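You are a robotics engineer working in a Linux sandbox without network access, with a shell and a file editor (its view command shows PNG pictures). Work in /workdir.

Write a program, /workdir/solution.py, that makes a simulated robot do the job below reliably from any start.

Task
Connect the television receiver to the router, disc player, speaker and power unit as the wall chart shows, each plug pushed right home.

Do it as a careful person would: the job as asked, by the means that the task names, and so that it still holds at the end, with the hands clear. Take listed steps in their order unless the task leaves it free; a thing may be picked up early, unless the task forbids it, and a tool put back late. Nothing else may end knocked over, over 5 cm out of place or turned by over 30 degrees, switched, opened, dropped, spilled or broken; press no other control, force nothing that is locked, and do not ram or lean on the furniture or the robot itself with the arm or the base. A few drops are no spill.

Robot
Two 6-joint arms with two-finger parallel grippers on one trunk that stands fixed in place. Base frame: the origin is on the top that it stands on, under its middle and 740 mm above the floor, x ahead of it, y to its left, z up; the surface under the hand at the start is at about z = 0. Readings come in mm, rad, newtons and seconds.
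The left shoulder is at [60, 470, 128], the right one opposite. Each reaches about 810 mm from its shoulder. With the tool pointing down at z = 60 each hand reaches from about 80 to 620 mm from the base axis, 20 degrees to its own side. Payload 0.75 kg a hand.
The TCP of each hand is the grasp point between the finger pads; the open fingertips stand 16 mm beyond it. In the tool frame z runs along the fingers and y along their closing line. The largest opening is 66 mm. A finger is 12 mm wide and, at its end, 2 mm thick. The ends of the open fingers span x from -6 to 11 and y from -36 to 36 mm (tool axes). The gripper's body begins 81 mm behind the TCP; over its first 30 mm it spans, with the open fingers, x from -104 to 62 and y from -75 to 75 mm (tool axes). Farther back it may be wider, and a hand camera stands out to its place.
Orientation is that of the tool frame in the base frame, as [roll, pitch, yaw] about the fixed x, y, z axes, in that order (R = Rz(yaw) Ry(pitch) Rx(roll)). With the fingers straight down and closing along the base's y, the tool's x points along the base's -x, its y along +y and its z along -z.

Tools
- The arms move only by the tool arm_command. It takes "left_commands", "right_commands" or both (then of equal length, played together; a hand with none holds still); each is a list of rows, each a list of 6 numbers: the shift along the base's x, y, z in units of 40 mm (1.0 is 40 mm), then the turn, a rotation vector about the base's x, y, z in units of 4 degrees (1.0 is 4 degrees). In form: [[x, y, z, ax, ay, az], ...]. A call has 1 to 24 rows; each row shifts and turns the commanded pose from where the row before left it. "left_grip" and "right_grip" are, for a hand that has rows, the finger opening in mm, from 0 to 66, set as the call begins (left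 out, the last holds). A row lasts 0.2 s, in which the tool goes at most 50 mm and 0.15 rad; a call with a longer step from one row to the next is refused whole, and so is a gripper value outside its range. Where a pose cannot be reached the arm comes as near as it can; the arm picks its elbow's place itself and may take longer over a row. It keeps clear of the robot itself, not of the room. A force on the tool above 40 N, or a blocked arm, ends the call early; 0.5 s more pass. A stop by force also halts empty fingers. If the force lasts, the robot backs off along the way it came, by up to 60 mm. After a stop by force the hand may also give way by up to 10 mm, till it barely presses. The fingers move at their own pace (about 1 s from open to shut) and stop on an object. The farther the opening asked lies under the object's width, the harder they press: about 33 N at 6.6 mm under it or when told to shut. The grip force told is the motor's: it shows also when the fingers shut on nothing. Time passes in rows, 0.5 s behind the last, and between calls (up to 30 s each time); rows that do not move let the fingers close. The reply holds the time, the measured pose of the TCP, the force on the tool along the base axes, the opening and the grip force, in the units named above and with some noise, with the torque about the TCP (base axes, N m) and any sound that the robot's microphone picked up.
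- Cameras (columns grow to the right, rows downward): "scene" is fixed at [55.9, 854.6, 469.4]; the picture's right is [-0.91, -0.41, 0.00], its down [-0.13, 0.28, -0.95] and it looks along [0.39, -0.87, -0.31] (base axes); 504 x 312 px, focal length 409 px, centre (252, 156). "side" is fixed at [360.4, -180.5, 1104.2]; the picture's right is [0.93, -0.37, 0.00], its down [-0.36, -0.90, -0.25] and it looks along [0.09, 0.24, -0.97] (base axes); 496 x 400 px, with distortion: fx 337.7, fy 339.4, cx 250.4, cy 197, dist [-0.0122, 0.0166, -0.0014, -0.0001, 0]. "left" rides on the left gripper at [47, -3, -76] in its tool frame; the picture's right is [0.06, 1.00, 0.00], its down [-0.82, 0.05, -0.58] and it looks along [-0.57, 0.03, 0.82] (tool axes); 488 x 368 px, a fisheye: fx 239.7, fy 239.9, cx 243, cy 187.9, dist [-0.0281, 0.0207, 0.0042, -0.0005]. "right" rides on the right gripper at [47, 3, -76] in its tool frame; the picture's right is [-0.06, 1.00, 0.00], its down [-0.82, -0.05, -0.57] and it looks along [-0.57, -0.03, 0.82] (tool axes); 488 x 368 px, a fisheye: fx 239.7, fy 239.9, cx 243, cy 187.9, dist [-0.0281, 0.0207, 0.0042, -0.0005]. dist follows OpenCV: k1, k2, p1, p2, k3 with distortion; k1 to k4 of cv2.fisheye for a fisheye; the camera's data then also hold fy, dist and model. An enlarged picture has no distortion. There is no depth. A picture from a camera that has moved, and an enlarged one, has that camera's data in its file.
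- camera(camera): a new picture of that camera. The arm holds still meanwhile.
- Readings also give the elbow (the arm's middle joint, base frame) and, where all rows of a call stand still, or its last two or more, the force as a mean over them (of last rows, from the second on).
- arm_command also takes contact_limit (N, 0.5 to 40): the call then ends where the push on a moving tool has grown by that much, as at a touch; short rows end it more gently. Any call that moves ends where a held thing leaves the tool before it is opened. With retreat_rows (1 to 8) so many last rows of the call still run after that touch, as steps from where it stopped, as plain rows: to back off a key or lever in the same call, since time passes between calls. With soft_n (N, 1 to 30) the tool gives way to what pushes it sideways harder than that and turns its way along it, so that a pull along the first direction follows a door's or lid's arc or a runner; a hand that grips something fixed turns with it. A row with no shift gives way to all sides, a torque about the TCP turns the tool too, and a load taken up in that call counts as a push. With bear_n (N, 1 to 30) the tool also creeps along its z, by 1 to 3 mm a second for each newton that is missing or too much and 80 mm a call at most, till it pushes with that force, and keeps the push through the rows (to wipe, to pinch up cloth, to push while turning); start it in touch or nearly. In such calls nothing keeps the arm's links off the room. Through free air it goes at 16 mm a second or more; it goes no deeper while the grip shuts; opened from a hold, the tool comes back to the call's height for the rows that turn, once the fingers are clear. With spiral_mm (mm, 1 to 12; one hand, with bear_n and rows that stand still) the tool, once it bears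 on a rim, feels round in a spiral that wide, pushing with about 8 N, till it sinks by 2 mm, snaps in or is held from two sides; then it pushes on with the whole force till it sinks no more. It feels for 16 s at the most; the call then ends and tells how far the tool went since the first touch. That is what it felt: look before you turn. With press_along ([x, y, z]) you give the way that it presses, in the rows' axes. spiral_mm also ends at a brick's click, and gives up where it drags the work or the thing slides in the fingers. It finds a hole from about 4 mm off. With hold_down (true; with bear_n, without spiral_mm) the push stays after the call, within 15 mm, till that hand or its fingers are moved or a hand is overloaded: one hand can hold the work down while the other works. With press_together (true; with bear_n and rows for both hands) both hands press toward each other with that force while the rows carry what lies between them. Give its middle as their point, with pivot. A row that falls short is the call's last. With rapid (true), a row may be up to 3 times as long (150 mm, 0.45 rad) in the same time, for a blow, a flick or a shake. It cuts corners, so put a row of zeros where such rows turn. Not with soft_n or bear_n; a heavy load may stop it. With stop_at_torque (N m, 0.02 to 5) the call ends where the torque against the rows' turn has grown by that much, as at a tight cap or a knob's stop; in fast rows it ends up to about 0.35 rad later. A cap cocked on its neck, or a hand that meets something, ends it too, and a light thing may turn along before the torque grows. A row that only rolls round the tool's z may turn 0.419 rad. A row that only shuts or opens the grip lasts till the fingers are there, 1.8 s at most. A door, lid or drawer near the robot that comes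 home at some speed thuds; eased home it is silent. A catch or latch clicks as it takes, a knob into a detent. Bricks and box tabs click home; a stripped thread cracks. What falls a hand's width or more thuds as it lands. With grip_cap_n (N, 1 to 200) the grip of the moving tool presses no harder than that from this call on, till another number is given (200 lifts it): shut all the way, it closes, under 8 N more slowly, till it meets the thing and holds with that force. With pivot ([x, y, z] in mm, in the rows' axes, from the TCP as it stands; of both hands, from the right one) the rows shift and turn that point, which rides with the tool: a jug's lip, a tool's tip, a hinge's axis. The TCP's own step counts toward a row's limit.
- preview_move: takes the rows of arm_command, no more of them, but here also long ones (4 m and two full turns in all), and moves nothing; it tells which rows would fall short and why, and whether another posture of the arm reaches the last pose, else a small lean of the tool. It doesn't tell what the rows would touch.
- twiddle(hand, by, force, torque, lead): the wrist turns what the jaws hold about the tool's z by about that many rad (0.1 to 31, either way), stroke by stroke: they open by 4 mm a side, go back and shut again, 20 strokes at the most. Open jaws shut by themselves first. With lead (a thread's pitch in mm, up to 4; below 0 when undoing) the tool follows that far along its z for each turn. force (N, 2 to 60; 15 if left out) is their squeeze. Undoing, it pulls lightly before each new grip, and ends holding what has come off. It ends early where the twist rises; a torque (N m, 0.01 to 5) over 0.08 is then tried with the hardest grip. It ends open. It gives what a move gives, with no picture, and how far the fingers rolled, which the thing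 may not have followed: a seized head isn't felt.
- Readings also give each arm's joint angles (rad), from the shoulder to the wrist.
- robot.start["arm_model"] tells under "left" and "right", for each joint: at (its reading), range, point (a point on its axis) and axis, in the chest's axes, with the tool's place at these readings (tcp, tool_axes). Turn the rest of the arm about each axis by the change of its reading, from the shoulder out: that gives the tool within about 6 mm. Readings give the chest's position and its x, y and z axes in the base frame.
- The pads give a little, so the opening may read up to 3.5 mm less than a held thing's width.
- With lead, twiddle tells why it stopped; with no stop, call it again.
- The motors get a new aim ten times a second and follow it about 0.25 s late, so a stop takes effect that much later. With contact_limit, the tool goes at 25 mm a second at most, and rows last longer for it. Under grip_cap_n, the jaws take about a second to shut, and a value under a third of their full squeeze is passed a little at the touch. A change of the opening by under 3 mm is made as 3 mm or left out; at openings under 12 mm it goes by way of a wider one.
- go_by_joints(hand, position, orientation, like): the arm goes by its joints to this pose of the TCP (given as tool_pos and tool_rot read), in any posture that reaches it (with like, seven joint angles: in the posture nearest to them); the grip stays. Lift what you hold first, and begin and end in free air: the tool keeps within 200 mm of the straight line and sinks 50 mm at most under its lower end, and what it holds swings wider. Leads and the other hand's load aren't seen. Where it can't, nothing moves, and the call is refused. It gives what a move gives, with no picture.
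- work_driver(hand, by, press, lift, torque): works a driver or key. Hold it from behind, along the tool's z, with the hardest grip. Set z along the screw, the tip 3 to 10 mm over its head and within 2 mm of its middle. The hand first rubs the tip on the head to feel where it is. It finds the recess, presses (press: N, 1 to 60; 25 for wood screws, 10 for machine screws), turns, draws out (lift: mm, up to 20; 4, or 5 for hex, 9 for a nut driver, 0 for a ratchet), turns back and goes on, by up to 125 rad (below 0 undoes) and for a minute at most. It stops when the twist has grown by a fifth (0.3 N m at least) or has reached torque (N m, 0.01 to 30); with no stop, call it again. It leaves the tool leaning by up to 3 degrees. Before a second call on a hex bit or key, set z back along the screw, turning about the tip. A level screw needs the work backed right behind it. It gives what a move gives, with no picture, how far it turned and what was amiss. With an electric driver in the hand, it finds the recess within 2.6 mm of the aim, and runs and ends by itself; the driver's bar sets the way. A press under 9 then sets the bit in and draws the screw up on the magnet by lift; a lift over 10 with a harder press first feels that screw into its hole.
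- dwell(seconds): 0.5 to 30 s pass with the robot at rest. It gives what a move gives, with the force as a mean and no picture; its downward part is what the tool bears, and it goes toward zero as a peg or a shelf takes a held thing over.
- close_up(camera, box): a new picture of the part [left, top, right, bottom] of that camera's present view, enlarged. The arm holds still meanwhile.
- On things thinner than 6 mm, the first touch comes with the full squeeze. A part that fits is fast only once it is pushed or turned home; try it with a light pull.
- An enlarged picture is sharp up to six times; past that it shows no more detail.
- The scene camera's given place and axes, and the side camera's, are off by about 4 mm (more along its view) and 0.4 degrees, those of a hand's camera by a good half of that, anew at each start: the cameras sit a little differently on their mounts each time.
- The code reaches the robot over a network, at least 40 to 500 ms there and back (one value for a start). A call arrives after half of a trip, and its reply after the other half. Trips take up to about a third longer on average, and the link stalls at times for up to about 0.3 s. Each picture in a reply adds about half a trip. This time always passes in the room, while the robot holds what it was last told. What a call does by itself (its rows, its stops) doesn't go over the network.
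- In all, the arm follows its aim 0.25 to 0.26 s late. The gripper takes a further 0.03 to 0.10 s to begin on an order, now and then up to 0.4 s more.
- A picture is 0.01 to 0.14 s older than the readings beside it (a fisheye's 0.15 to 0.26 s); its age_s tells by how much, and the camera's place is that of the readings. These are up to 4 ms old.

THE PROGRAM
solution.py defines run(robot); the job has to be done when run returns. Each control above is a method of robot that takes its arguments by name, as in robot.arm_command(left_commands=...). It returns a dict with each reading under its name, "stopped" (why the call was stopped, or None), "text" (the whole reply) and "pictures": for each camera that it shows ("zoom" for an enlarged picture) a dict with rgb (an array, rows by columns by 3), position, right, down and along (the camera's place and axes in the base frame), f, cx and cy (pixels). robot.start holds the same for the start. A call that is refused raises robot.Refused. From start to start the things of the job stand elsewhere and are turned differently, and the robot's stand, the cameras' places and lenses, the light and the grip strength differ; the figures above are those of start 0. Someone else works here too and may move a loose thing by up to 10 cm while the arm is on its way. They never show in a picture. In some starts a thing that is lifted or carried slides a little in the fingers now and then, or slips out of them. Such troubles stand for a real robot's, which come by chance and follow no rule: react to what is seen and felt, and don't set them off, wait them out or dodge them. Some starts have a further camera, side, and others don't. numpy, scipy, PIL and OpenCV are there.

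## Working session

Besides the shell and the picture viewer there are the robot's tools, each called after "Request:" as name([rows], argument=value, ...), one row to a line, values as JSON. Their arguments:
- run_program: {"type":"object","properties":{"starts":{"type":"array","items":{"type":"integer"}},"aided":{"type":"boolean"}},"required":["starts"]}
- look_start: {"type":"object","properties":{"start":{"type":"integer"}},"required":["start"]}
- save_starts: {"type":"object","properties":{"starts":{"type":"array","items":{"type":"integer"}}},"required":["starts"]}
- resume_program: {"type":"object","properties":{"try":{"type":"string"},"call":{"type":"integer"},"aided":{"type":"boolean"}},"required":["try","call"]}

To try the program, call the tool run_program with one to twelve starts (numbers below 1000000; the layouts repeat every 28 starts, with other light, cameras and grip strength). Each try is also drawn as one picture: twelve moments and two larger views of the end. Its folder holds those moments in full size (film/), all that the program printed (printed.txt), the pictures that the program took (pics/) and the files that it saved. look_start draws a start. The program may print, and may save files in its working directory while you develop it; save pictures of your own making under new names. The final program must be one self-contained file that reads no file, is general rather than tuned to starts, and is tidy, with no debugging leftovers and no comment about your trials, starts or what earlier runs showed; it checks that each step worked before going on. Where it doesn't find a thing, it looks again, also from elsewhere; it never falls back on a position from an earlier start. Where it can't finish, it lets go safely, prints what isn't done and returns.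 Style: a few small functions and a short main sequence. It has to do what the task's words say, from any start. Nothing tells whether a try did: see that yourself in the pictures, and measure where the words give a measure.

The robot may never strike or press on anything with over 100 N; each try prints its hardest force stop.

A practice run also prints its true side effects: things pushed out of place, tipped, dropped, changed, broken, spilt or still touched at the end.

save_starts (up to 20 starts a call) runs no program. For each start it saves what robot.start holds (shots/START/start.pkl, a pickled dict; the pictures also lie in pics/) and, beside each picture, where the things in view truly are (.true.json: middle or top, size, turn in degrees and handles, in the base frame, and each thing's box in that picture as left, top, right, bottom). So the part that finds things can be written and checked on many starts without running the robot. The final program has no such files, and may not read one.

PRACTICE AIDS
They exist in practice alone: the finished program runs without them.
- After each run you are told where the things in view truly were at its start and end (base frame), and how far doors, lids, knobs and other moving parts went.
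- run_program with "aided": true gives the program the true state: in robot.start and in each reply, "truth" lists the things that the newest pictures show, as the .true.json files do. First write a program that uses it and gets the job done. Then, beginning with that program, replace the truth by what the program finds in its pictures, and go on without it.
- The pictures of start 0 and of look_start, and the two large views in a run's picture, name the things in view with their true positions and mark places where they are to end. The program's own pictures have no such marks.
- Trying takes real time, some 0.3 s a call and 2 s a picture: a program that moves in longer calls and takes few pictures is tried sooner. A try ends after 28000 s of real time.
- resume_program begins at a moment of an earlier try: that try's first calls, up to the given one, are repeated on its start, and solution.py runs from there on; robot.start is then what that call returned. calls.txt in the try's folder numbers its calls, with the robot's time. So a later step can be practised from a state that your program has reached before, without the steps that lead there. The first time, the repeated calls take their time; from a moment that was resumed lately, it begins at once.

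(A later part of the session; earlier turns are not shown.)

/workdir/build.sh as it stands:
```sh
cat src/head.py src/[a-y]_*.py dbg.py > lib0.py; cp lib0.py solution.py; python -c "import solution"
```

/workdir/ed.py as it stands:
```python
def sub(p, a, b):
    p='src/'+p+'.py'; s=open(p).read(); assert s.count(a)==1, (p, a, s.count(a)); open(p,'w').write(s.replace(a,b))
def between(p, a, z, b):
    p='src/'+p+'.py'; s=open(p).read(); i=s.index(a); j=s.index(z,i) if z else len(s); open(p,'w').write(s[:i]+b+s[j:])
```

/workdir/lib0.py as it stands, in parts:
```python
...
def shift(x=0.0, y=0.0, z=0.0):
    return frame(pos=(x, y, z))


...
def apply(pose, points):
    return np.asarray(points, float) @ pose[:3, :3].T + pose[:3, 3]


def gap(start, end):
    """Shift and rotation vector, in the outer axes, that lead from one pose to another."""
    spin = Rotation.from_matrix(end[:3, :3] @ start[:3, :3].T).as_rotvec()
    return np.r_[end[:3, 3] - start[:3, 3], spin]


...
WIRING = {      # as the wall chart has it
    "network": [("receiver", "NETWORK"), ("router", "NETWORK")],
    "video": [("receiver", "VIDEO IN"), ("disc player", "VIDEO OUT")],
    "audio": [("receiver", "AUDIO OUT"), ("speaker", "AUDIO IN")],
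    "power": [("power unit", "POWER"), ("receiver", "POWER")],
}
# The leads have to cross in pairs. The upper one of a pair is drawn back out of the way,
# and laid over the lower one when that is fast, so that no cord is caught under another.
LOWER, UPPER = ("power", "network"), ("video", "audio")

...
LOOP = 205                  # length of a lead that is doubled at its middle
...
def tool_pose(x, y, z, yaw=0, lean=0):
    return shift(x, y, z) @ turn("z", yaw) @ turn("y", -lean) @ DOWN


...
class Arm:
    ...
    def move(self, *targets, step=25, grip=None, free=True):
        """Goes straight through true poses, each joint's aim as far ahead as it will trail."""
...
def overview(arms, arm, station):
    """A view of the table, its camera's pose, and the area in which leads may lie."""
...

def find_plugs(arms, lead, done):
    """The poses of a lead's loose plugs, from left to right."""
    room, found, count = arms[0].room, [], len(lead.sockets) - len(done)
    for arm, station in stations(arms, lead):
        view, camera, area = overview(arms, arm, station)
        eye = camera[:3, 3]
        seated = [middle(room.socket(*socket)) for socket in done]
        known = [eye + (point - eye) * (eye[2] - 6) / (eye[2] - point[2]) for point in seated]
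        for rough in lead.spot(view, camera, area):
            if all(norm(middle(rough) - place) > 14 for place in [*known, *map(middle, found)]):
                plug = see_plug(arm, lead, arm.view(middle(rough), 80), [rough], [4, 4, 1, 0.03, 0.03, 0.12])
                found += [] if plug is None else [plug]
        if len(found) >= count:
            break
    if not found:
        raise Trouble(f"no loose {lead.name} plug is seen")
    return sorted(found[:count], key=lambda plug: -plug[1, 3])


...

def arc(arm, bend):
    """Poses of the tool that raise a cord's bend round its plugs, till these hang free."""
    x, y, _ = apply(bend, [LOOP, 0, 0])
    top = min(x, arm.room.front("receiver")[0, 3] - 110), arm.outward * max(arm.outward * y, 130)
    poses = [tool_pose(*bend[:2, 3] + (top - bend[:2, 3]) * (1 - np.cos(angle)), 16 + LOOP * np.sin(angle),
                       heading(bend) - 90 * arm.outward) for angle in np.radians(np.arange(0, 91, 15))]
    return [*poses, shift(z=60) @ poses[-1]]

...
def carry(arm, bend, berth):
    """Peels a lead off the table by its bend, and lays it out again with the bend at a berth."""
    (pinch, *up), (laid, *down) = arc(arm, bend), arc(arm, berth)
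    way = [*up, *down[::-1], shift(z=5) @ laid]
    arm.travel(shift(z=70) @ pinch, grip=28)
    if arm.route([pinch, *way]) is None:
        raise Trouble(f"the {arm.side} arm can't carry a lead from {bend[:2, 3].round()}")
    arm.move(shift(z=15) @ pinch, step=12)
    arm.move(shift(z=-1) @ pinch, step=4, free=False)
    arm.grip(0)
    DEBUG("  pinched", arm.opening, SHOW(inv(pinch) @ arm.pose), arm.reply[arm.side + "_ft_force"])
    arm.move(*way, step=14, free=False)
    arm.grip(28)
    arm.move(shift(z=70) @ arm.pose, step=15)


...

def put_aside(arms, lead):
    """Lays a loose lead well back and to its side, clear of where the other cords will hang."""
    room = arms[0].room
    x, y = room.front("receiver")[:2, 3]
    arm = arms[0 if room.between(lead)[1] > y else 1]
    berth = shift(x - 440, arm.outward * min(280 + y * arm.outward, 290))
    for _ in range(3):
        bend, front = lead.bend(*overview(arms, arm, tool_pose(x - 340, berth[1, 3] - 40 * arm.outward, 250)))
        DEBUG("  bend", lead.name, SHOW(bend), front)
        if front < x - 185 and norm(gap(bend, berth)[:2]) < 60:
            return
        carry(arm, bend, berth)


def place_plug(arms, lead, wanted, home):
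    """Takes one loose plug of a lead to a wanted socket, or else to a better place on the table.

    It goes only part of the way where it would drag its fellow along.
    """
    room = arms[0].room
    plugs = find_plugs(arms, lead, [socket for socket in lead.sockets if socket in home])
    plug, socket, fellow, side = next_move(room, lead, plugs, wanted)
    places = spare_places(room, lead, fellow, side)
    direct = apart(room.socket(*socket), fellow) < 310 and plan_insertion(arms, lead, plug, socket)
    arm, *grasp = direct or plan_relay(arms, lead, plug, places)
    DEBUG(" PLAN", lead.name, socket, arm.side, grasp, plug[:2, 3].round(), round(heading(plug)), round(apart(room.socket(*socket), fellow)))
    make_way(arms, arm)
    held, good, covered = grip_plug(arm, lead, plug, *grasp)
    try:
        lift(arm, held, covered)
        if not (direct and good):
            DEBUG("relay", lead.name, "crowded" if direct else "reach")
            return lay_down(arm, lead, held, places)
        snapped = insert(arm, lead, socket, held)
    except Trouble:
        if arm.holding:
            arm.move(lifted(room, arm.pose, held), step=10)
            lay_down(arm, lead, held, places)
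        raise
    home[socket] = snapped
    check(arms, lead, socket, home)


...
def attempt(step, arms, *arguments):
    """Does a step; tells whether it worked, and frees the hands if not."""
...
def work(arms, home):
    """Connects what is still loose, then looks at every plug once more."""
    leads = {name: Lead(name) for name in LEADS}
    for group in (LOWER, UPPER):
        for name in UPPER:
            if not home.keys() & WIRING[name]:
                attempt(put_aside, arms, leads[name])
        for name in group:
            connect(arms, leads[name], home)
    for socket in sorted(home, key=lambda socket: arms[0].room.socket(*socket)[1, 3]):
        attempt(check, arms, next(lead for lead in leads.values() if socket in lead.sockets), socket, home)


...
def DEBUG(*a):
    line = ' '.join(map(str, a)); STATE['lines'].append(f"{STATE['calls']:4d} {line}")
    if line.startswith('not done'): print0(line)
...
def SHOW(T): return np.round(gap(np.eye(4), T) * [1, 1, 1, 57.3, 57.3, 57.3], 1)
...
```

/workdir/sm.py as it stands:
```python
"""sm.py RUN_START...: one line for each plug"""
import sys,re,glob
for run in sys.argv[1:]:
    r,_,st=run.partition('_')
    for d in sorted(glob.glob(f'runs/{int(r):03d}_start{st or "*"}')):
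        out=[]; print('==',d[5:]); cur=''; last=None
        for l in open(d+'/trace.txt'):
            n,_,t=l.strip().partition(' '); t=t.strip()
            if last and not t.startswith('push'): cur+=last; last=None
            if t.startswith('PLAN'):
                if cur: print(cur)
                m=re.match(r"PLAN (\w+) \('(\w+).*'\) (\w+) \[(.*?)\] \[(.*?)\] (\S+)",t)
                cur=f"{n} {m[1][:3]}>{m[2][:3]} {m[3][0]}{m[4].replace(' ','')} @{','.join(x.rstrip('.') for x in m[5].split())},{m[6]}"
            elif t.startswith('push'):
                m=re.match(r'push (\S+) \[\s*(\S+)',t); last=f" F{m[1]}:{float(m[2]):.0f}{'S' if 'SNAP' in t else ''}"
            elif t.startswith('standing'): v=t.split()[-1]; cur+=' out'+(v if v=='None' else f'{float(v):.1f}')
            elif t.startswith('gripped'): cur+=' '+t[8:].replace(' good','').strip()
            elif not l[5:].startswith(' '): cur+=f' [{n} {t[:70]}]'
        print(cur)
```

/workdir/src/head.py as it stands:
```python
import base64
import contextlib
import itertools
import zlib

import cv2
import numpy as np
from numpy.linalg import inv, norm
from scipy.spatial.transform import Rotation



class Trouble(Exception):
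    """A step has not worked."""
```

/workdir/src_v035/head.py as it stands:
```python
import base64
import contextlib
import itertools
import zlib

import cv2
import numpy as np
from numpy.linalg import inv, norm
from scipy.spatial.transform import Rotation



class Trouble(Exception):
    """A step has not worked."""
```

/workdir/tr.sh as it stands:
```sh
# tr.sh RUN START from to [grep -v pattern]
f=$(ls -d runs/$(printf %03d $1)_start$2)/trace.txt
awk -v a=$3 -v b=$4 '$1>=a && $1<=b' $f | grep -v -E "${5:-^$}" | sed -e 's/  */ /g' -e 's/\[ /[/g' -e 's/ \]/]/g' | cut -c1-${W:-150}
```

View /workdir/v/a.png

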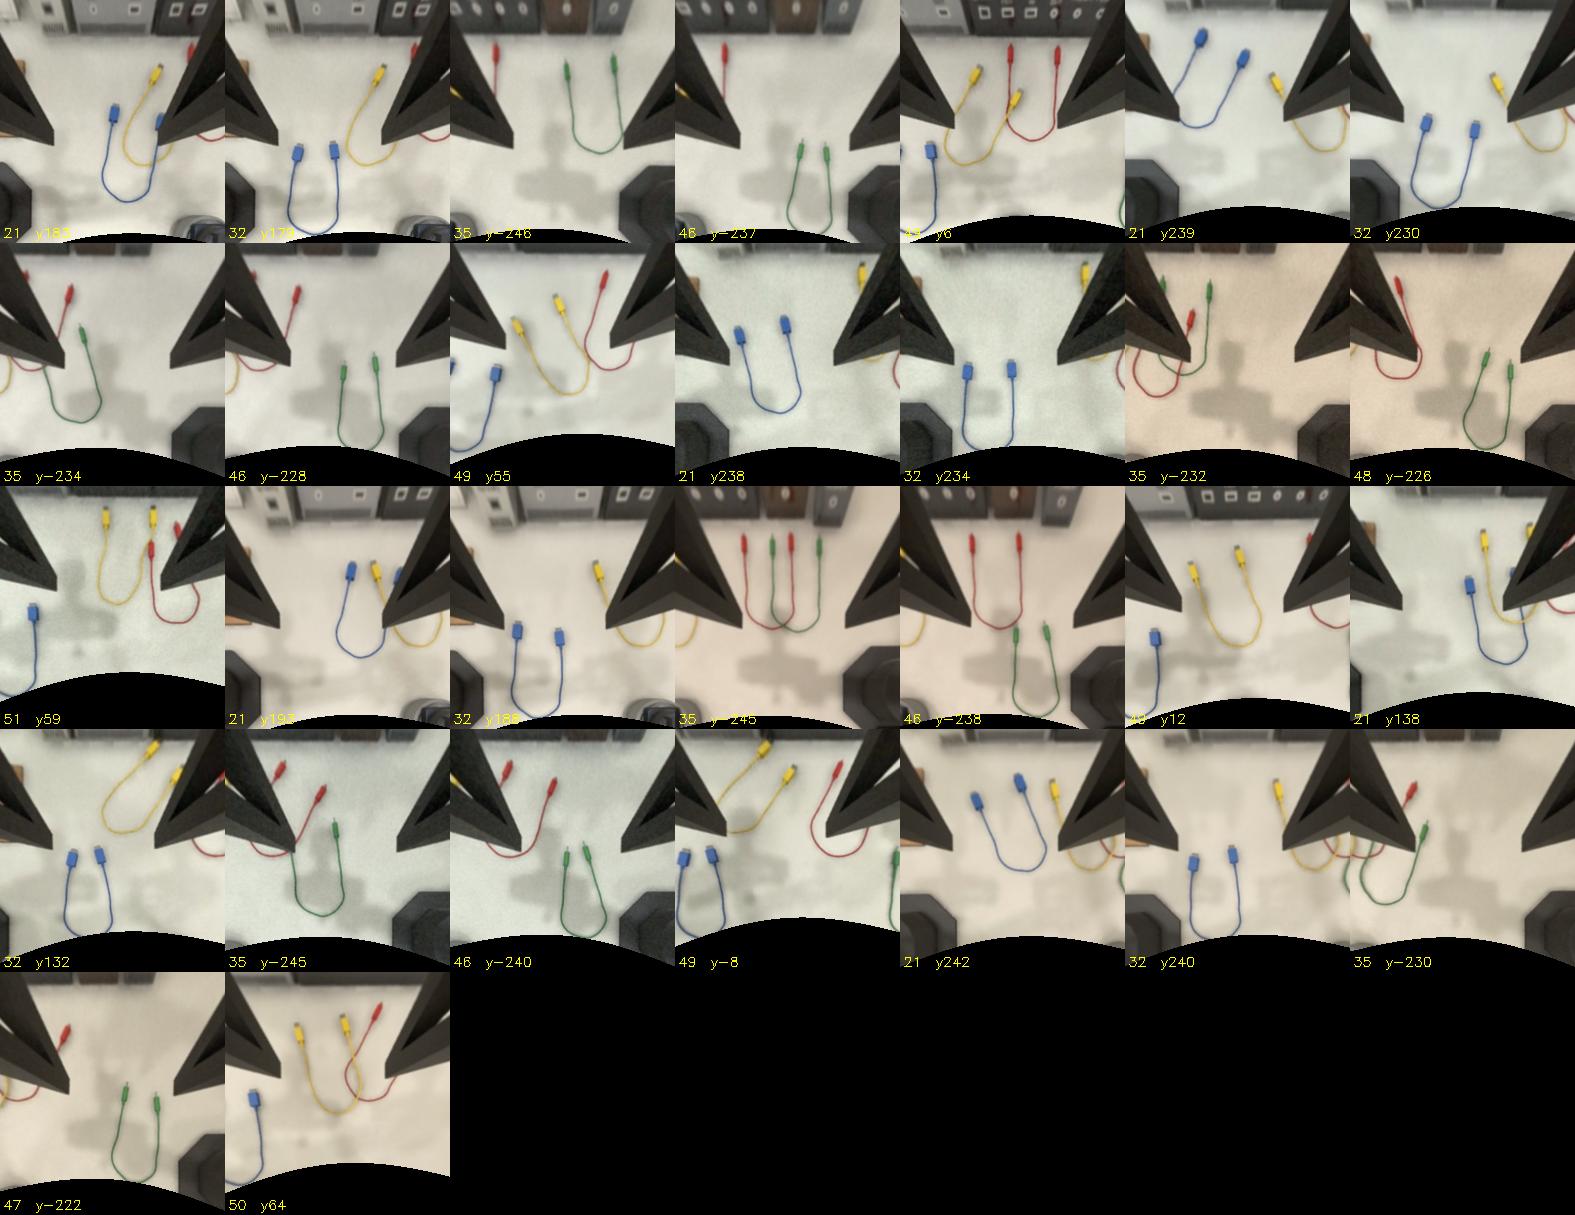

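```bash
cd /workdir; cat > e_tmp.py <<'E'
from ed import *
sub('d_plugs','''# The leads have to cross in pairs. The upper one of a pair is drawn back out of the way,
# and laid over the lower one when that is fast, so that no cord is caught under another.
LOWER, UPPER = ("power", "network"), ("video", "audio")''','''# The leads have to cross in pairs. The upper one of a pair is put back out of the way,
# and laid over the lower one when that is fast, so that no cord is caught under another.
LOWER, UPPER = ("network", "power"), ("video", "audio")''')
sub('h_plan','def arc(arm, bend):','def arc(arm, bend, ahead):')
sub('h_plan','''raise a cord's bend round its plugs, till these hang free."""
    x, y, _ = apply(bend, [LOOP, 0, 0])''','''raise a cord's bend, and take it so far ahead, till the plugs hang free."""
    x, y, _ = apply(bend, [ahead, 0, 0])''')
sub('i_hand','arc(arm, bend), arc(arm, berth)','arc(arm, bend, 0.4 * LOOP), arc(arm, berth, LOOP)')
sub('i_hand','''    arm.move(*way, step=14, free=False)
''','''    if 1 < arm.opening < 6:
        arm.move(*way, step=14, free=False)
''')
between('j_job','def put_aside','def place_plug','''def lay_out(arms, lead):
    """Lays a loose lead out by itself on its own side; an upper one goes well back."""
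    room = arms[0].room
    x, y = room.front("receiver")[:2, 3]
    arm = arms[0 if room.between(lead)[1] > y else 1]
    back, inward = (440, 0) if lead.name in UPPER else (310, 125)
    berth = shift(x - back, arm.outward * (np.clip(280 + y * arm.outward, 225, 290) - inward))
    for _ in range(3):
        bend, front = find_bend(arms, arm, lead, berth[1, 3] - 40 * arm.outward)
        DEBUG("  bend", lead.name, SHOW(bend), front)
        if front < berth[0, 3] + LOOP + 50 and norm(gap(bend, berth)[:2]) < 50:
            return
        carry(arm, bend, berth)


''')
sub('j_job','''    for group in (LOWER, UPPER):
        for name in UPPER:
            if not home.keys() & WIRING[name]:
                attempt(put_aside, arms, leads[name])
''','''    for tidied, group in ((UPPER + LOWER, LOWER), (UPPER, UPPER)):
        for name in tidied:
            if not home.keys() & WIRING[name]:
                attempt(lay_out, arms, leads[name])
''')
sub('g_look','def find_plugs','''def find_bend(arms, arm, lead, y):
    """Looks for a lead's bend from behind, and again from nearer if it lies off to a side."""
    x = arm.room.front("receiver")[0, 3] - 340
    bend, front = lead.bend(*overview(arms, arm, tool_pose(x, y, 250)))
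    if abs(bend[1, 3] - y) > 80:
        y = arm.outward * np.clip(arm.outward * bend[1, 3], 10, 300)
        bend, front = lead.bend(*overview(arms, arm, tool_pose(x, y, 240)))
    return bend, front


def find_plugs''')
E
python e_tmp.py; sh build.sh
```

```text
(no output)
```

Request:
run_program(starts=[34,35,52,67,8])

```text
start 34: the program ran to its end; ended at 1055 s after 557 calls; force stops 2, the hardest at 44 N; side effects: none; picture: runs/038_start34/film.png
truly, at the start (base frame, mm): network lead middle [230.0, 104.0, 3.0]; network plug middle [357.0, 94.0, 7.0], turned -118.0 degrees; network plug middle [306.0, 4.0, 7.0], turned -118.0 degrees; video lead middle [149.0, 152.0, 4.0]; video plug middle [270.0, 185.0, 6.0], turned -101.0 degrees; video plug middle [252.0, 82.0, 6.0], turned -98.0 degrees; audio lead middle [259.0, -314.0, 3.0]; audio plug middle [366.0, -245.0, 6.0], turned -81.0 degrees; audio plug middle [383.0, -347.0, 6.0], turned -81.0 degrees; power lead middle [289.0, -31.0, 3.0]; power plug middle [405.0, 17.0, 7.0], turned -92.0 degrees; power plug middle [401.0, -87.0, 7.0], turned -92.0 degrees; speaker middle [524.0, -242.0, 85.0], turned -90.0 degrees; disc player middle [524.0, 188.0, 43.0], turned -90.0 degrees; receiver middle [524.0, -45.0, 45.0], turned -90.0 degrees; router middle [524.0, 319.0, 80.0], turned -88.0 degrees
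truly, at the end (base frame, mm): network lead middle [339.0, 191.0, 22.0]; network plug middle [436.0, 316.0, 45.0], turned -88.0 degrees; network plug middle [436.0, 68.0, 45.0], turned -91.0 degrees; video lead middle [327.0, 63.0, 22.0]; video plug middle [434.0, 147.0, 45.0], turned -90.0 degrees; video plug middle [434.0, -23.0, 45.0], turned -90.0 degrees; audio lead middle [328.0, -156.0, 23.0]; audio plug middle [437.0, -68.0, 45.0], turned -90.0 degrees; audio plug middle [437.0, -242.0, 45.0], turned -90.0 degrees; power lead middle [327.0, -242.0, 22.0]; power plug middle [435.0, -158.0, 45.0], turned -90.0 degrees; power plug middle [433.0, -334.0, 44.0], turned -91.0 degrees; copper-ended battery middle [290.0, 425.0, 13.0], turned -90.0 degrees; copper-ended battery middle [245.0, 425.0, 13.0], turned -90.0 degrees; battery lid middle [355.0, 425.0, 18.0], turned -90.0 degrees; battery rest middle [305.0, 425.0, 9.0], turned -90.0 degrees
troubles 2 relays 2 calls 557 cpu 44

start 35: the program ran to its end; ended at 986 s after 520 calls; force stops 0; side effects: none; picture: runs/038_start35/film.png
truly, at the start (base frame, mm): network lead middle [334.0, 40.0, 3.0]; network plug middle [447.0, 76.0, 7.0], turned -89.0 degrees; network plug middle [449.0, -28.0, 7.0], turned -89.0 degrees; video lead middle [211.0, 267.0, 3.0]; video plug middle [309.0, 344.0, 6.0], turned -76.0 degrees; video plug middle [334.0, 243.0, 6.0], turned -76.0 degrees; audio lead middle [298.0, -110.0, 3.0]; audio plug middle [418.0, -66.0, 6.0], turned -94.0 degrees; audio plug middle [411.0, -169.0, 6.0], turned -94.0 degrees; power lead middle [250.0, -56.0, 4.0]; power plug middle [377.0, -25.0, 7.0], turned -95.0 degrees; power plug middle [348.0,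 -129.0, 7.0], turned -104.0 degrees; disc player middle [574.0, 238.0, 43.0], turned -90.0 degrees; receiver middle [574.0, 5.0, 45.0], turned -90.0 degrees; speaker middle [574.0, -192.0, 85.0], turned -90.0 degrees; router middle [559.0, 370.0, 80.0], turned -86.0 degrees
truly, at the end (base frame, mm): network lead middle [387.0, 247.0, 22.0]; network plug middle [483.0, 364.0, 45.0], turned -86.0 degrees; network plug middle [486.0, 117.0, 45.0], turned -90.0 degrees; video lead middle [376.0, 113.0, 22.0]; video plug middle [483.0, 197.0, 45.0], turned -90.0 degrees; video plug middle [484.0, 27.0, 45.0], turned -90.0 degrees; audio lead middle [376.0, -106.0, 24.0]; audio plug middle [485.0, -18.0, 45.0], turned -90.0 degrees; audio plug middle [485.0, -192.0, 45.0], turned -90.0 degrees; power lead middle [377.0, -193.0, 22.0]; power plug middle [485.0, -108.0, 45.0], turned -90.0 degrees; power plug middle [484.0, -282.0, 45.0], turned -90.0 degrees; copper-ended battery middle [295.0, 475.0, 13.0], turned -90.0 degrees; copper-ended battery middle [340.0, 475.0, 13.0], turned -90.0 degrees; battery rest middle [355.0, 475.0, 9.0], turned -90.0 degrees; battery lid middle [405.0, 475.0, 18.0], turned -90.0 degrees
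troubles 0 relays 2 calls 520 cpu 42

start 52: the program ran to its end; ended at 1383 s after 758 calls; force stops 0; side effects: none; picture: runs/038_start52/film.png
truly, at the start (base frame, mm): network lead middle [290.0, 25.0, 4.0]; network plug middle [397.0, 93.0, 7.0], turned -82.0 degrees; network plug middle [412.0, -10.0, 7.0], turned -82.0 degrees; video lead middle [195.0, 52.0, 3.0]; video plug middle [298.0, 125.0, 6.0], turned -79.0 degrees; video plug middle [317.0, 22.0, 6.0], turned -79.0 degrees; audio lead middle [177.0, -202.0, 3.0]; audio plug middle [285.0, -135.0, 6.0], turned -83.0 degrees; audio plug middle [299.0, -239.0, 6.0], turned -83.0 degrees; power lead middle [306.0, -103.0, 5.0]; power plug middle [430.0, -115.0, 7.0], turned -120.0 degrees; power plug middle [377.0, -205.0, 7.0], turned -120.0 degrees; speaker middle [574.0, -292.0, 85.0], turned -90.0 degrees; disc player middle [574.0, 138.0, 43.0], turned -90.0 degrees; receiver middle [574.0, -95.0, 45.0], turned -90.0 degrees; router middle [574.0, 262.0, 80.0], turned -90.0 degrees
truly, at the end (base frame, mm): network lead middle [388.0, 140.0, 22.0]; network plug middle [486.0, 263.0, 45.0], turned -89.0 degrees; network plug middle [486.0, 18.0, 45.0], turned -91.0 degrees; video lead middle [377.0, 17.0, 21.0]; video plug middle [484.0, 97.0, 45.0], turned -89.0 degrees; video plug middle [484.0, -72.0, 45.0], turned -90.0 degrees; audio lead middle [152.0, -240.0, 3.0]; audio plug middle [294.0, -205.0, 6.0], turned -93.0 degrees; audio plug middle [226.0, -345.0, 6.0], turned -111.0 degrees; power lead middle [378.0, -295.0, 23.0]; power plug middle [483.0, -207.0, 45.0], turned -90.0 degrees; power plug middle [484.0, -382.0, 45.0], turned -90.0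 degrees; copper-ended battery middle [295.0, 375.0, 13.0], turned -90.0 degrees; copper-ended battery middle [340.0, 375.0, 13.0], turned -90.0 degrees; battery rest middle [355.0, 375.0, 9.0], turned -90.0 degrees; battery lid middle [405.0, 375.0, 18.0], turned -90.0 degrees
not done: the audio plug isn't home in AUDIO OUT of the receiver
not done: the audio plug isn't home in AUDIO IN of the speaker
troubles 10 relays 6 calls 758 cpu 66

start 67: the program ran to its end; ended at 1274 s after 634 calls; force stops 1, the hardest at 40 N; side effects: none; picture: runs/038_start67/film.png
truly, at the start (base frame, mm): network lead middle [214.0, 60.0, 3.0]; network plug middle [340.0, 68.0, 7.0], turned -111.0 degrees; network plug middle [304.0, -29.0, 7.0], turned -111.0 degrees; video lead middle [215.0, 254.0, 3.0]; video plug middle [322.0, 320.0, 6.0], turned -83.0 degrees; video plug middle [334.0, 217.0, 6.0], turned -83.0 degrees; audio lead middle [322.0, -241.0, 3.0]; audio plug middle [411.0, -150.0, 6.0], turned -68.0 degrees; audio plug middle [449.0, -247.0, 6.0], turned -68.0 degrees; power lead middle [321.0, 18.0, 7.0]; power plug middle [424.0, 76.0, 7.0], turned -81.0 degrees; power plug middle [440.0, -27.0, 7.0], turned -81.0 degrees; speaker middle [574.0, -192.0, 85.0], turned -90.0 degrees; disc player middle [574.0, 238.0, 43.0], turned -90.0 degrees; receiver middle [574.0, 5.0, 45.0], turned -90.0 degrees; router middle [550.0, 368.0, 80.0], turned -92.0 degrees
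truly, at the end (base frame, mm): network lead middle [389.0, 243.0, 22.0]; network plug middle [484.0, 370.0, 45.0], turned -91.0 degrees; network plug middle [486.0, 118.0, 45.0], turned -91.0 degrees; video lead middle [376.0, 113.0, 22.0]; video plug middle [484.0, 197.0, 45.0], turned -90.0 degrees; video plug middle [484.0, 27.0, 44.0], turned -90.0 degrees; audio lead middle [377.0, -105.0, 23.0]; audio plug middle [486.0, -17.0, 45.0], turned -90.0 degrees; audio plug middle [486.0, -191.0, 45.0], turned -90.0 degrees; power lead middle [380.0, -185.0, 23.0]; power plug middle [484.0, -107.0, 45.0], turned -90.0 degrees; power plug middle [485.0, -282.0, 45.0], turned -90.0 degrees; copper-ended battery middle [295.0, 475.0, 13.0], turned -90.0 degrees; copper-ended battery middle [340.0, 475.0, 13.0], turned -90.0 degrees; battery rest middle [355.0, 475.0, 9.0], turned -90.0 degrees; battery lid middle [405.0, 475.0, 18.0], turned -90.0 degrees
troubles 4 relays 3 calls 634 cpu 53

start 8: the program ran to its end; ended at 910 s after 545 calls; force stops 0; side effects: none; picture: runs/038_start8/film.png
truly, at the start (base frame, mm): network lead middle [318.0, -50.0, 3.0]; network plug middle [398.0, 49.0, 7.0], turned -63.0 degrees; network plug middle [445.0, -44.0, 7.0], turned -64.0 degrees; video lead middle [297.0, 331.0, 3.0]; video plug middle [417.0, 365.0, 6.0], turned -99.0 degrees; video plug middle [401.0, 262.0, 6.0], turned -99.0 degrees; audio lead middle [190.0, -192.0, 3.0]; audio plug middle [295.0, -118.0, 7.0], turned -79.0 degrees; audio plug middle [313.0, -222.0, 6.0], turned -79.0 degrees; power lead middle [305.0, -129.0, 4.0]; power plug middle [425.0, -93.0, 7.0], turned -98.0 degrees; power plug middle [412.0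, -196.0, 7.0], turned -96.0 degrees; speaker middle [574.0, -192.0, 85.0], turned -90.0 degrees; power unit middle [550.0, -284.0, 45.0], turned -89.0 degrees; receiver middle [574.0, 5.0, 45.0], turned -90.0 degrees; disc player middle [574.0, 238.0, 43.0], turned -90.0 degrees
truly, at the end (base frame, mm): network lead middle [387.0, 239.0, 22.0]; network plug middle [484.0, 368.0, 45.0], turned -82.0 degrees; network plug middle [486.0, 118.0, 45.0], turned -91.0 degrees; video lead middle [377.0, 113.0, 22.0]; video plug middle [484.0, 197.0, 45.0], turned -90.0 degrees; video plug middle [484.0, 28.0, 45.0], turned -90.0 degrees; audio lead middle [377.0, -104.0, 23.0]; audio plug middle [486.0, -17.0, 45.0], turned -90.0 degrees; audio plug middle [486.0, -191.0, 45.0], turned -90.0 degrees; power lead middle [378.0, -196.0, 22.0]; power plug middle [485.0, -108.0, 45.0], turned -90.0 degrees; power plug middle [484.0, -285.0, 45.0], turned -89.0 degrees; copper-ended battery middle [295.0, 475.0, 13.0], turned -90.0 degrees; copper-ended battery middle [340.0, 475.0, 13.0], turned -90.0 degrees; battery rest middle [355.0, 475.0, 9.0], turned -90.0 degrees; battery lid middle [405.0, 475.0, 18.0], turned -90.0 degrees
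troubles 0 relays 2 calls 545 cpu 41
```

```bash
cd /workdir; cp -r src src_v038; python sm.py 38_34 38_52 38_67 38_8 | cut -c1-420; sh tr.sh 38 52 1 999 "obs|spot|fingers|push|creep|share|anchor|gaps|down|standing|gripped|PLAN" | head -50
```

```text
== 038_start34
70 net>rec l40 @331,-71,-37 12.8 F7:6 F12:12S out-0.2
115 net>rou l40 @371,92,-27 12.8 F6:12S out0.1
155 pow>rec r40 @342,-116,5 11.8 F9:4 F12:10S out-0.1
202 pow>pow r40 @361,-209,-2 11.5 F9:7 F12:10S out0.7
257 vid>rec l20,0 @199,200,7 18.9 [268 relay video reach]
277 vid>dis l40 @213,282,31 18.9 F9:5 F12:9S out0.0
322 vid>rec l27 @259,33,-61 18.9 F9:4 F15:9S out0.3
371 aud>rec r20,0 @200,-240,-5 [381 ! stopped in row 1 (right hand): the force on the tool passed its limi] [381 trouble: the right arm stopped in row 1 (right hand): the force on the]
391 aud>rec r20,0 @201,-239,-4 11.0 [402 relay audio reach]
411 aud>spe r40 @215,-317,-17 [421 ! stopped in row 1 (right hand): the force on the tool passed its limi] [421 trouble: the right arm stopped in row 1 (right hand): the force on the]
431 aud>spe r40 @218,-313,-16 11.0 F9:10 F15:14S out-0.3
479 aud>rec r27 @249,-118,60 11.0 F9:0 F9:9 F9:13S out0.3 out0.9 out-0.1 out0.2 out0.1 out0.6 out-0.1 out0.1 out0.0
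== 038_start52
81 net>rec l40 @376,74,17 12.7 F9:6 F12:12S out-0.5
126 net>rou l40 @385,183,36 12.7 F9:8 F6:12S out0.3
173 pow>pow r40 @358,-212,4 11.8 [193 trouble: the power plug sits badly in the fingers]
204 pow>rec r20,0 @391,-141,46 11.8 [215 relay power reach]
224 pow>rec r40 @338,-197,7 11.8 F9:8S out0.8
263 pow>pow r45 @408,-265,6 11.8 F9:7 F3:10S out0.9
315 vid>rec l20,0 @248,207,16 18.7 [327 relay video reach]
337 vid>dis l40 @252,261,36 18.7 F9:5 F12:9S out0.0
384 vid>rec r20,180 @315,-6,-59 18.7 [396 relay video reach]
405 vid>rec r40 @305,-77,-52 18.7 F9:0 F9:4 F12:9S out0.3
465 aud>rec r20,0 @177,-257,-11 10.8 [476 relay audio reach]
485 aud>spe r40 @208,-340,-25 [494 ! right hand out of reach, approached as far as the arm can: row 2 (ro] [494 trouble: the right arm fell short]
504 aud>spe r40 @208,-341,-25 [513 ! right hand out of reach, approached as far as the arm can: row 2 (ro] [513 trouble: the right arm fell short]
523 aud>spe r40 @208,-341,-25 [532 ! right hand out of reach, approached as far as the arm can: row 2 (ro] [532 trouble: the right arm fell short] out1.0 out0.8 out0.2 out1.7 out0.1 out0.3
577 aud>rec r20,0 @264,-295,-20 10.8 [588 relay audio reach]
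597 aud>spe r40 @235,-346,-19 [602 ! right hand out of reach, approached as far as the arm can: row 4 (ro] [602 trouble: the right arm fell short]
612 aud>spe r40 @235,-345,-19 [617 ! right hand out of reach, approached as far as the arm can: row 4 (ro] [617 trouble: the right arm fell short]
627 aud>spe r40 @235,-346,-19 [632 ! right hand out of reach, approached as far as the arm can: row 4 (ro] [632 trouble: the right arm fell short] out0.9 out-0.1 out0.3 out0.4 out0.2 out0.5
677 aud>rec r20,0 @256,-305,-23 10.8 [688 relay audio reach]
697 aud>spe r40 @235,-350,-21 [702 ! right hand out of reach, approached as far as the arm can: row 4 (ro] [702 trouble: the right arm fell short]
712 aud>spe r40 @235,-350,-21 [717 ! right hand out of reach, approached as far as the arm can: row 4 (ro] [717 trouble: the right arm fell short]
727 aud>spe r40 @235,-350,-21 [732 ! right hand out of reach, approached as far as the arm can: row 3 (ro] [732 trouble: the right arm fell short] out1.1 out1.8 out0.4 out1.3 out0.2 out0.3 [758 not done: the audio plug isn't home in AUDIO OUT of the receiver] [758 not done: the audio plug isn't home in AUDIO IN of the speaker]
== 038_start67
 [39 ! stopped in row 1 (right hand): the force on the tool passed its limi] [39 trouble: the right arm stopped in row 1 (right hand): the force on the]
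77 net>rec l40 @357,112,-7 12.8 F9:6 F12:12S out0.1
122 net>rou l34 @421,208,8 12.8 F9:32 F6:11S out1.5
180 pow>rec r40 @389,-97,7 11.9 F9:6 F12:10S out-0.4
225 pow>pow r40 @383,-200,-9 11.9 F9:10S out-0.3
284 vid>rec l20,0 @267,268,9 18.7 [295 relay video reach]
304 vid>dis l40 @245,385,43 [309 ! left hand out of reach, approached as far as the arm can: row 4 (row] [309 trouble: the left arm fell short]
318 vid>dis l40 @244,385,43 [324 ! left hand out of reach, approached as far as the arm can: row 5 (row] [324 trouble: the left arm fell short]
333 vid>dis l40 @244,385,42 [341 ! left hand out of reach, approached as far as the arm can: row 1 (row] [341 trouble: the left arm fell short]
351 aud>rec r20,0 @259,-221,-2 11.0 [362 relay audio reach]
371 aud>spe r40 @274,-300,-26 11.0 F9:9 F9:14S out-0.3
419 aud>rec r27 @306,-66,57 11.0 F7:9 F12:13S out1.0 out-0.0 out0.2 out-0.3 out0.3 out0.3 out1.0
500 vid>rec l20,0 @259,270,14 18.7 [511 relay video reach]
520 vid>dis l40 @244,348,40 18.9 F9:5 F12:9S out0.0
564 vid>rec l27 @311,85,-60 18.9 F9:3 F9:8S out0.7 out-0.1 out-0.0 out-0.2 out0.0 out0.7 out-0.0 out-0.0 out1.1
== 038_start8
83 net>rec l40 @384,191,35 12.8 F9:7 F12:11S out1.1
129 net>rou l40 @377,243,32 12.9 F9:30 F3:12S out-0.5
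187 pow>rec r40 @378,-109,-5 11.8 F9:5 F15:10S out-0.1
234 pow>pow r40 @389,-204,-20 11.8 F9:29 F15:10S out0.1
297 vid>rec l20,0 @251,244,5 18.9 [308 relay video reach]
317 vid>dis l40 @250,343,36 19.0 F9:5 F6:9S out1.0
361 vid>rec l27 @307,84,-59 18.8 F9:3 F15:8S out0.6
407 aud>rec r20,0 @239,-224,-4 10.8 [418 relay audio reach]
427 aud>spe r40 @264,-287,-21 10.8 F9:10 F9:14S out0.5
476 aud>rec r27 @305,-74,59 11.0 F9:9 F9:13S out0.3 out0.3 out-0.8 out-0.0 out1.0 out0.5 out0.2 out0.1 out0.1
 23 bend video [127.3 33.6 0. 0. 0. 10.3] 339.0
 27 pinched 2.4 [0.2 -2.6 0.8 0.6 0.2 -0.4] [-0.1, -0.2, 3.1]
 34 bend video [63.2 252.8 0. 0. 0. -28.2] 253.0
 37 bend audio [106. -206.4 0. 0. 0. -7.3] 315.0
 41 pinched 2.4 [0.3 1.3 1.5 -0.6 0.2 -0.2] [0.3, 2.5, 3.5]
 48 bend audio [58.2 -304.3 0. 0. 0. 10.8] 263.0
 51 bend network [219.5 33.8 0. 0. 0. 16.2] 435.0
 55 pinched 2.6 [0.3 -1.6 2.8 0.1 0.1 0.5] [1.4, -2.9, 4.6]
 62 bend network [182.1 100.4 0. 0. 0. 2.1] 388.0
 65 bend power [217.7 -111. 0. 0. 0. -15.1] 451.0
 69 pinched 2.4 [0.2 -0.3 1.6 0.2 0.2 -0.] [-0.1, 0.2, 4.5]
 76 bend power [183.2 -160. 0. 0. 0. -3.] 403.0
 188 laid at [370. -280.]
 215 relay power reach
 215 laid at [334. -205.]
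 306 bend video [55.9 241.6 0. 0. 0. -23.4] 252.0
 311 bend audio [59.6 -336.6 0. 0. 0. 102.8] 204.0
 327 relay video reach
 327 laid at [303. 36.]
 396 relay video reach
 396 laid at [304. -65.]
 476 relay audio reach
 476 laid at [303. -207.]
 494 ! right hand out of reach, approached as far as the arm can: row 2 (row 2: the arm would meet the robot's body; short by 6.0 mm and 0.0 rad)
 494 trouble: the right arm fell short
 513 ! right hand out of reach, approached as far as the arm can: row 2 (row 2: the arm would meet the robot's body; short by 5.0 mm and 0.0 rad)
 513 trouble: the right arm fell short
 532 ! right hand out of reach, approached as far as the arm can: row 2 (row 2: the arm would meet the robot's body; short by 6.0 mm and 0.0 rad)
 532 trouble: the right arm fell short
 560 bend audio [72.2 -207.1 0. 0. 0. -23.4] 306.0
 564 pinched 2.4 [-0.3 -9.1 2.5 0.5 0.4 1.1] [8.2, -3.4, 12.2]
 571 bend audio [59.1 -317.4 0. 0. 0. 28.] 268.0
 573 bend audio [51.8 -288.4 0. 0. 0. -2.3] 268.0
 588 relay audio reach
 588 laid at [303. -207.]
 602 ! right hand out of reach, approached as far as the arm can: row 4 (row 4: the arm would meet the robot's body; short by 7.0 mm and 0.0 rad)
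 602 trouble: the right arm fell short
 617 ! right hand out of reach, approached as far as the arm can: row 4 (row 4: the arm would meet the robot's body; short by 7.0 mm and 0.0 rad)
 617 trouble: the right arm fell short
 632 ! right hand out of reach, approached as far as the arm can: row 4 (row 4: the arm would meet the robot's body; short by 8.0 mm and 0.0 rad)
 632 trouble: the right arm fell short
 660 bend audio [80.3 -226.9 0. 0. 0. -16.] 308.0
 664 pinched 2.4 [-1.3 -8.4 1.8 0.4 -0.1 0.8] [6.3, -2.9, 13.1]
 671 bend audio [61.4 -261.7 0. 0. 0. -48.4] 258.0
 673 bend audio [49.5 -285.2 0. 0. 0. -7.4] 260.0
 688 relay audio reach
 688 laid at [303. -207.]
 702 ! right hand out of reach, approached as far as the arm can: row 4 (row 4: the arm would meet the robot's body; short by 8.0 mm and 0.0 rad)
 702 trouble: the right arm fell short
 717 ! right hand out of reach, approached as far as the arm can: row 4 (row 4: the arm would meet the robot's body; short by 8.0 mm and 0.0 rad)
```

```bash
cd /workdir; for d in runs/038_*; do echo $d; grep -h "  down\|pinched" $d/trace.txt | sed -e 's/  */ /g' | awk '{printf "%s | ", $0} END {print ""}' | sed -e 's/\[ /[/g' -e 's/ \]/]/g'| cut -c1-1500; done | head -4; grep -n "passed its limit" runs/038_start34/trace.txt | head -1 | cut -c1-500; W=170 sh tr.sh 38 34 371 403 "spot"; sed -n '377,386p' runs/038_start34/calls.txt | cut -c1-200
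```

```text
runs/038_start34
 25 pinched 2.2 [0.5 -2.9 0.3 0.1 -0.2 0.4] [-1.3, -1.4, 14.2] |  39 pinched 2.6 [-1.4 -2.5 -1. 0.5 -0.8 0.3] [-2.0, -4.1, 21.1] |  58 pinched 2.2 [0.9 -1.6 0.1 0.4 0.2 0.1] [-1.4, -3.4, 5.1] |  79 down [0.2 1.4 -0.2 0.1 -0.1 0.1] [-1.7, 5.5, 2.0] |  124 down [0.3 -0.1 -0.2 -0. 0.1 -0.4] [-3.3, 5.3, 2.8] |  164 down [0.7 2.1 -4.5 0. -0.5 -0.1] [-9.9, -11.5, 12.1] |  211 down [0.8 1.1 -6. -0.4 -0.2 -0.4] [-15.1, -11.4, 17.9] |  266 down [0.4 -0.8 -1.1 0.1 0.2 0.1] [-0.3, -1.7, 3.4] |  286 down [0.1 0. -1.4 0.2 0.1 0.] [-4.1, -1.3, 10.5] |  331 down [0.5 -0.9 -0.8 -0. -0.1 0.] [-2.7, 8.1, 4.6] |  380 down [0.5 -0.8 -3. -0.2 0.1 -0.1] [-5.8, -2.8, 17.0] |  400 down [0.9 1. -2.7 -0.1 -0.2 0.] [-5.1, 0.5, 16.2] |  420 down [0.8 0.7 -5.7 -0.3 -0.2 -0.2] [-19.0, -1.4, 30.0] |  440 down [-0.3 -0.4 -4.1 -0. 0. 0.1] [-10.3, -0.3, 20.0] |  488 down [0.9 -0.7 -4.2 0. 0.2 0.5] [-11.8, -19.9, 18.8] | 
runs/038_start35
 25 pinched 2.3 [0.3 1. 0.5 -0.4 0. 0.1] [0.3, 1.7, 7.3] |  42 pinched 2.7 [-0.8 4.5 0.6 -0.3 0.2 -0.9] [-2.7, -2.6, 11.6] |  56 pinched 2.3 [-0.1 3.9 1.6 -0.3 -0.7 -0.3] [3.8, -5.1, 5.5] |  70 pinched 2.3 [-0.8 10.6 -0.4 -0.1 -0.1 -1.2] [-2.2, 2.2, 10.3] |  94 down [0.4 -0.5 -0.5 0.2 0.1 -0.1] [-1.5, -1.5, 5.0] |  133 down [-0.6 -0.6 -0.2 -0. -0.1 -0.2] [0.1, -1.9, 1.9] |  186 down [1. 1.4 -1.4 -0.1 -0.1 0.2] [-3.7, -6.9, 2.8] |  231 down [0.8 0.2 -2.3 -0.1 -0.1 0.] [-6.3, -6.4, 6.8] |  284 down [0.8 0.9 -0.5 -0.1 0.1 0.1] [-0.7, -0.7, 3.1] |  304 down [-0.3 -0.3 -2.2 0.1 -0. 0.5] [-4.8, -3.2, 10.5] |  348 down [-0.1 -0.5 -1.4 0.1 0.1 -0.2] [-4.1, 7.3, 3.8] |  394 down [-0.6 -1.1 0.9 0.1 -0. 0.3] [0.8, 1.2, 1.6] |  414 down [-0.4 -0.4 -1.6 0.1 -0.1 0.3] [-3.4, 2.5, 9.3] |  460 down [0.7 2.7 -0.7 -0.4 -0.1 -0.] [-4.7, -6.8, 5.0] | 
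264: 381 ! stopped in row 1 (right hand): the force on the tool passed its limit at 40 N (the readings are from after the stop); the commanded pose is now the measured one
 371 plug share 0.73 [1.5 -0.6 -0.4 -0.9 -0.6 -0.2] 
 371 PLAN audio ('receiver', 'AUDIO OUT') right [20, 0] [200. -240.] -5 342
 374 plug share 0.69 [2.7 -3.2 -1.4 0.2 -0.3 -0.1] 
 374 gaps [[18, 18], [18, 18], [18, 18], [18, 18], [18, 18], [18, 18]] ahead [18 18]
 380 down [0.5 -0.8 -3. -0.2 0.1 -0.1] [-5.8, -2.8, 17.0]
 381 ! stopped in row 1 (right hand): the force on the tool passed its limit at 40 N (the readings are from after the stop); the commanded pose is now the measured one
 381 trouble: the right arm stopped in row 1 (right hand): the force on the tool passed its limit at 40 N (the readings are from after the stop); the commanded pose is no
 385 obs right receiver score 0.40 support 694 [0.4 -1.1 -1. -0.1 0. -0.]
 387 obs right speaker score 0.66 support 271 [-0.4 1.9 0.3 -0. -0. -0.3]
 390 plug share 0.69 [1.3 -0.6 -0.5 -0.4 -0.6 -0.2] 
 391 plug share 0.74 [-0.3 -1.5 -0.6 -0.3 0.5 -4.1] 
 391 PLAN audio ('receiver', 'AUDIO OUT') right [20, 0] [201. -239.] -4 343
 394 plug share 0.71 [2.4 -2.2 -1.3 0.7 -0.7 0.4] 
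 394 gaps [[18, 18], [18, 18], [18, 18], [18, 18], [18, 18], [18, 18]] ahead [18 18]
 400 down [0.9 1. -2.7 -0.1 -0.2 0.] [-5.1, 0.5, 16.2]
 401 gripped 11.0 good 
 402 relay audio reach
 402 laid at [254. -153.]
377 737.1 s arm_command
378 739.4 s arm_command
379 741.1 s arm_command
380 743.0 s arm_command
381 744.1 s arm_command
382 746.3 s arm_command
383 748.5 s arm_command
384 752.4 s arm_command
385 752.7 s close_up
386 756.0 s arm_command
```

```bash
cd /workdir; ls; wc -l src/*.py; cat build.sh
```

```text
build.sh
calib_face.py
calib_face2.py
calib_face3.py
calib_finger.py
calib_finger2.py
calib_plug.py
calib_plug2.py
calib_size.py
calib_words.py
cam0.py
cover.py
dbg.py
e1.py
e_tmp.py
ed.py
ehead.py
errs.py
ex_head.py
faceavg.pkl
facefits.pkl
facefits2.pkl
fing.py
fingers.pkl
geo.py
held1.pkl
ident.py
ident2.py
ident3.pkl
ident3.py
ident3fit.pkl
iksurvey.py
kin0.py
lag.py
lay.py
layplot.py
lib0.py
maps.py
montage.py
mounts.py
pics
plugfits.pkl
q.py
rect0.py
runs
shots
showlog.py
sl.py
sm.py
solution.py
src
src_old
src_v034
src_v035
src_v038
start0
startmaps.py
survey3.pkl
t1.py
t2.py
t3.py
t4.py
t5.py
t6.py
t7.py
tcommon.py
tf.py
tr.sh
ts.py
tspot.py
v
words.txt
   66 src/a_geometry.py
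  110 src/b_faces.py
  110 src/c_fit.py
  184 src/d_plugs.py
  150 src/e_room.py
  197 src/f_arm.py
  167 src/g_look.py
  129 src/h_plan.py
   16 src/head.py
  226 src/i_hand.py
  113 src/j_job.py
 1468 total
cat src/head.py src/[a-y]_*.py dbg.py > lib0.py; cp lib0.py solution.py; python -c "import solution"
```

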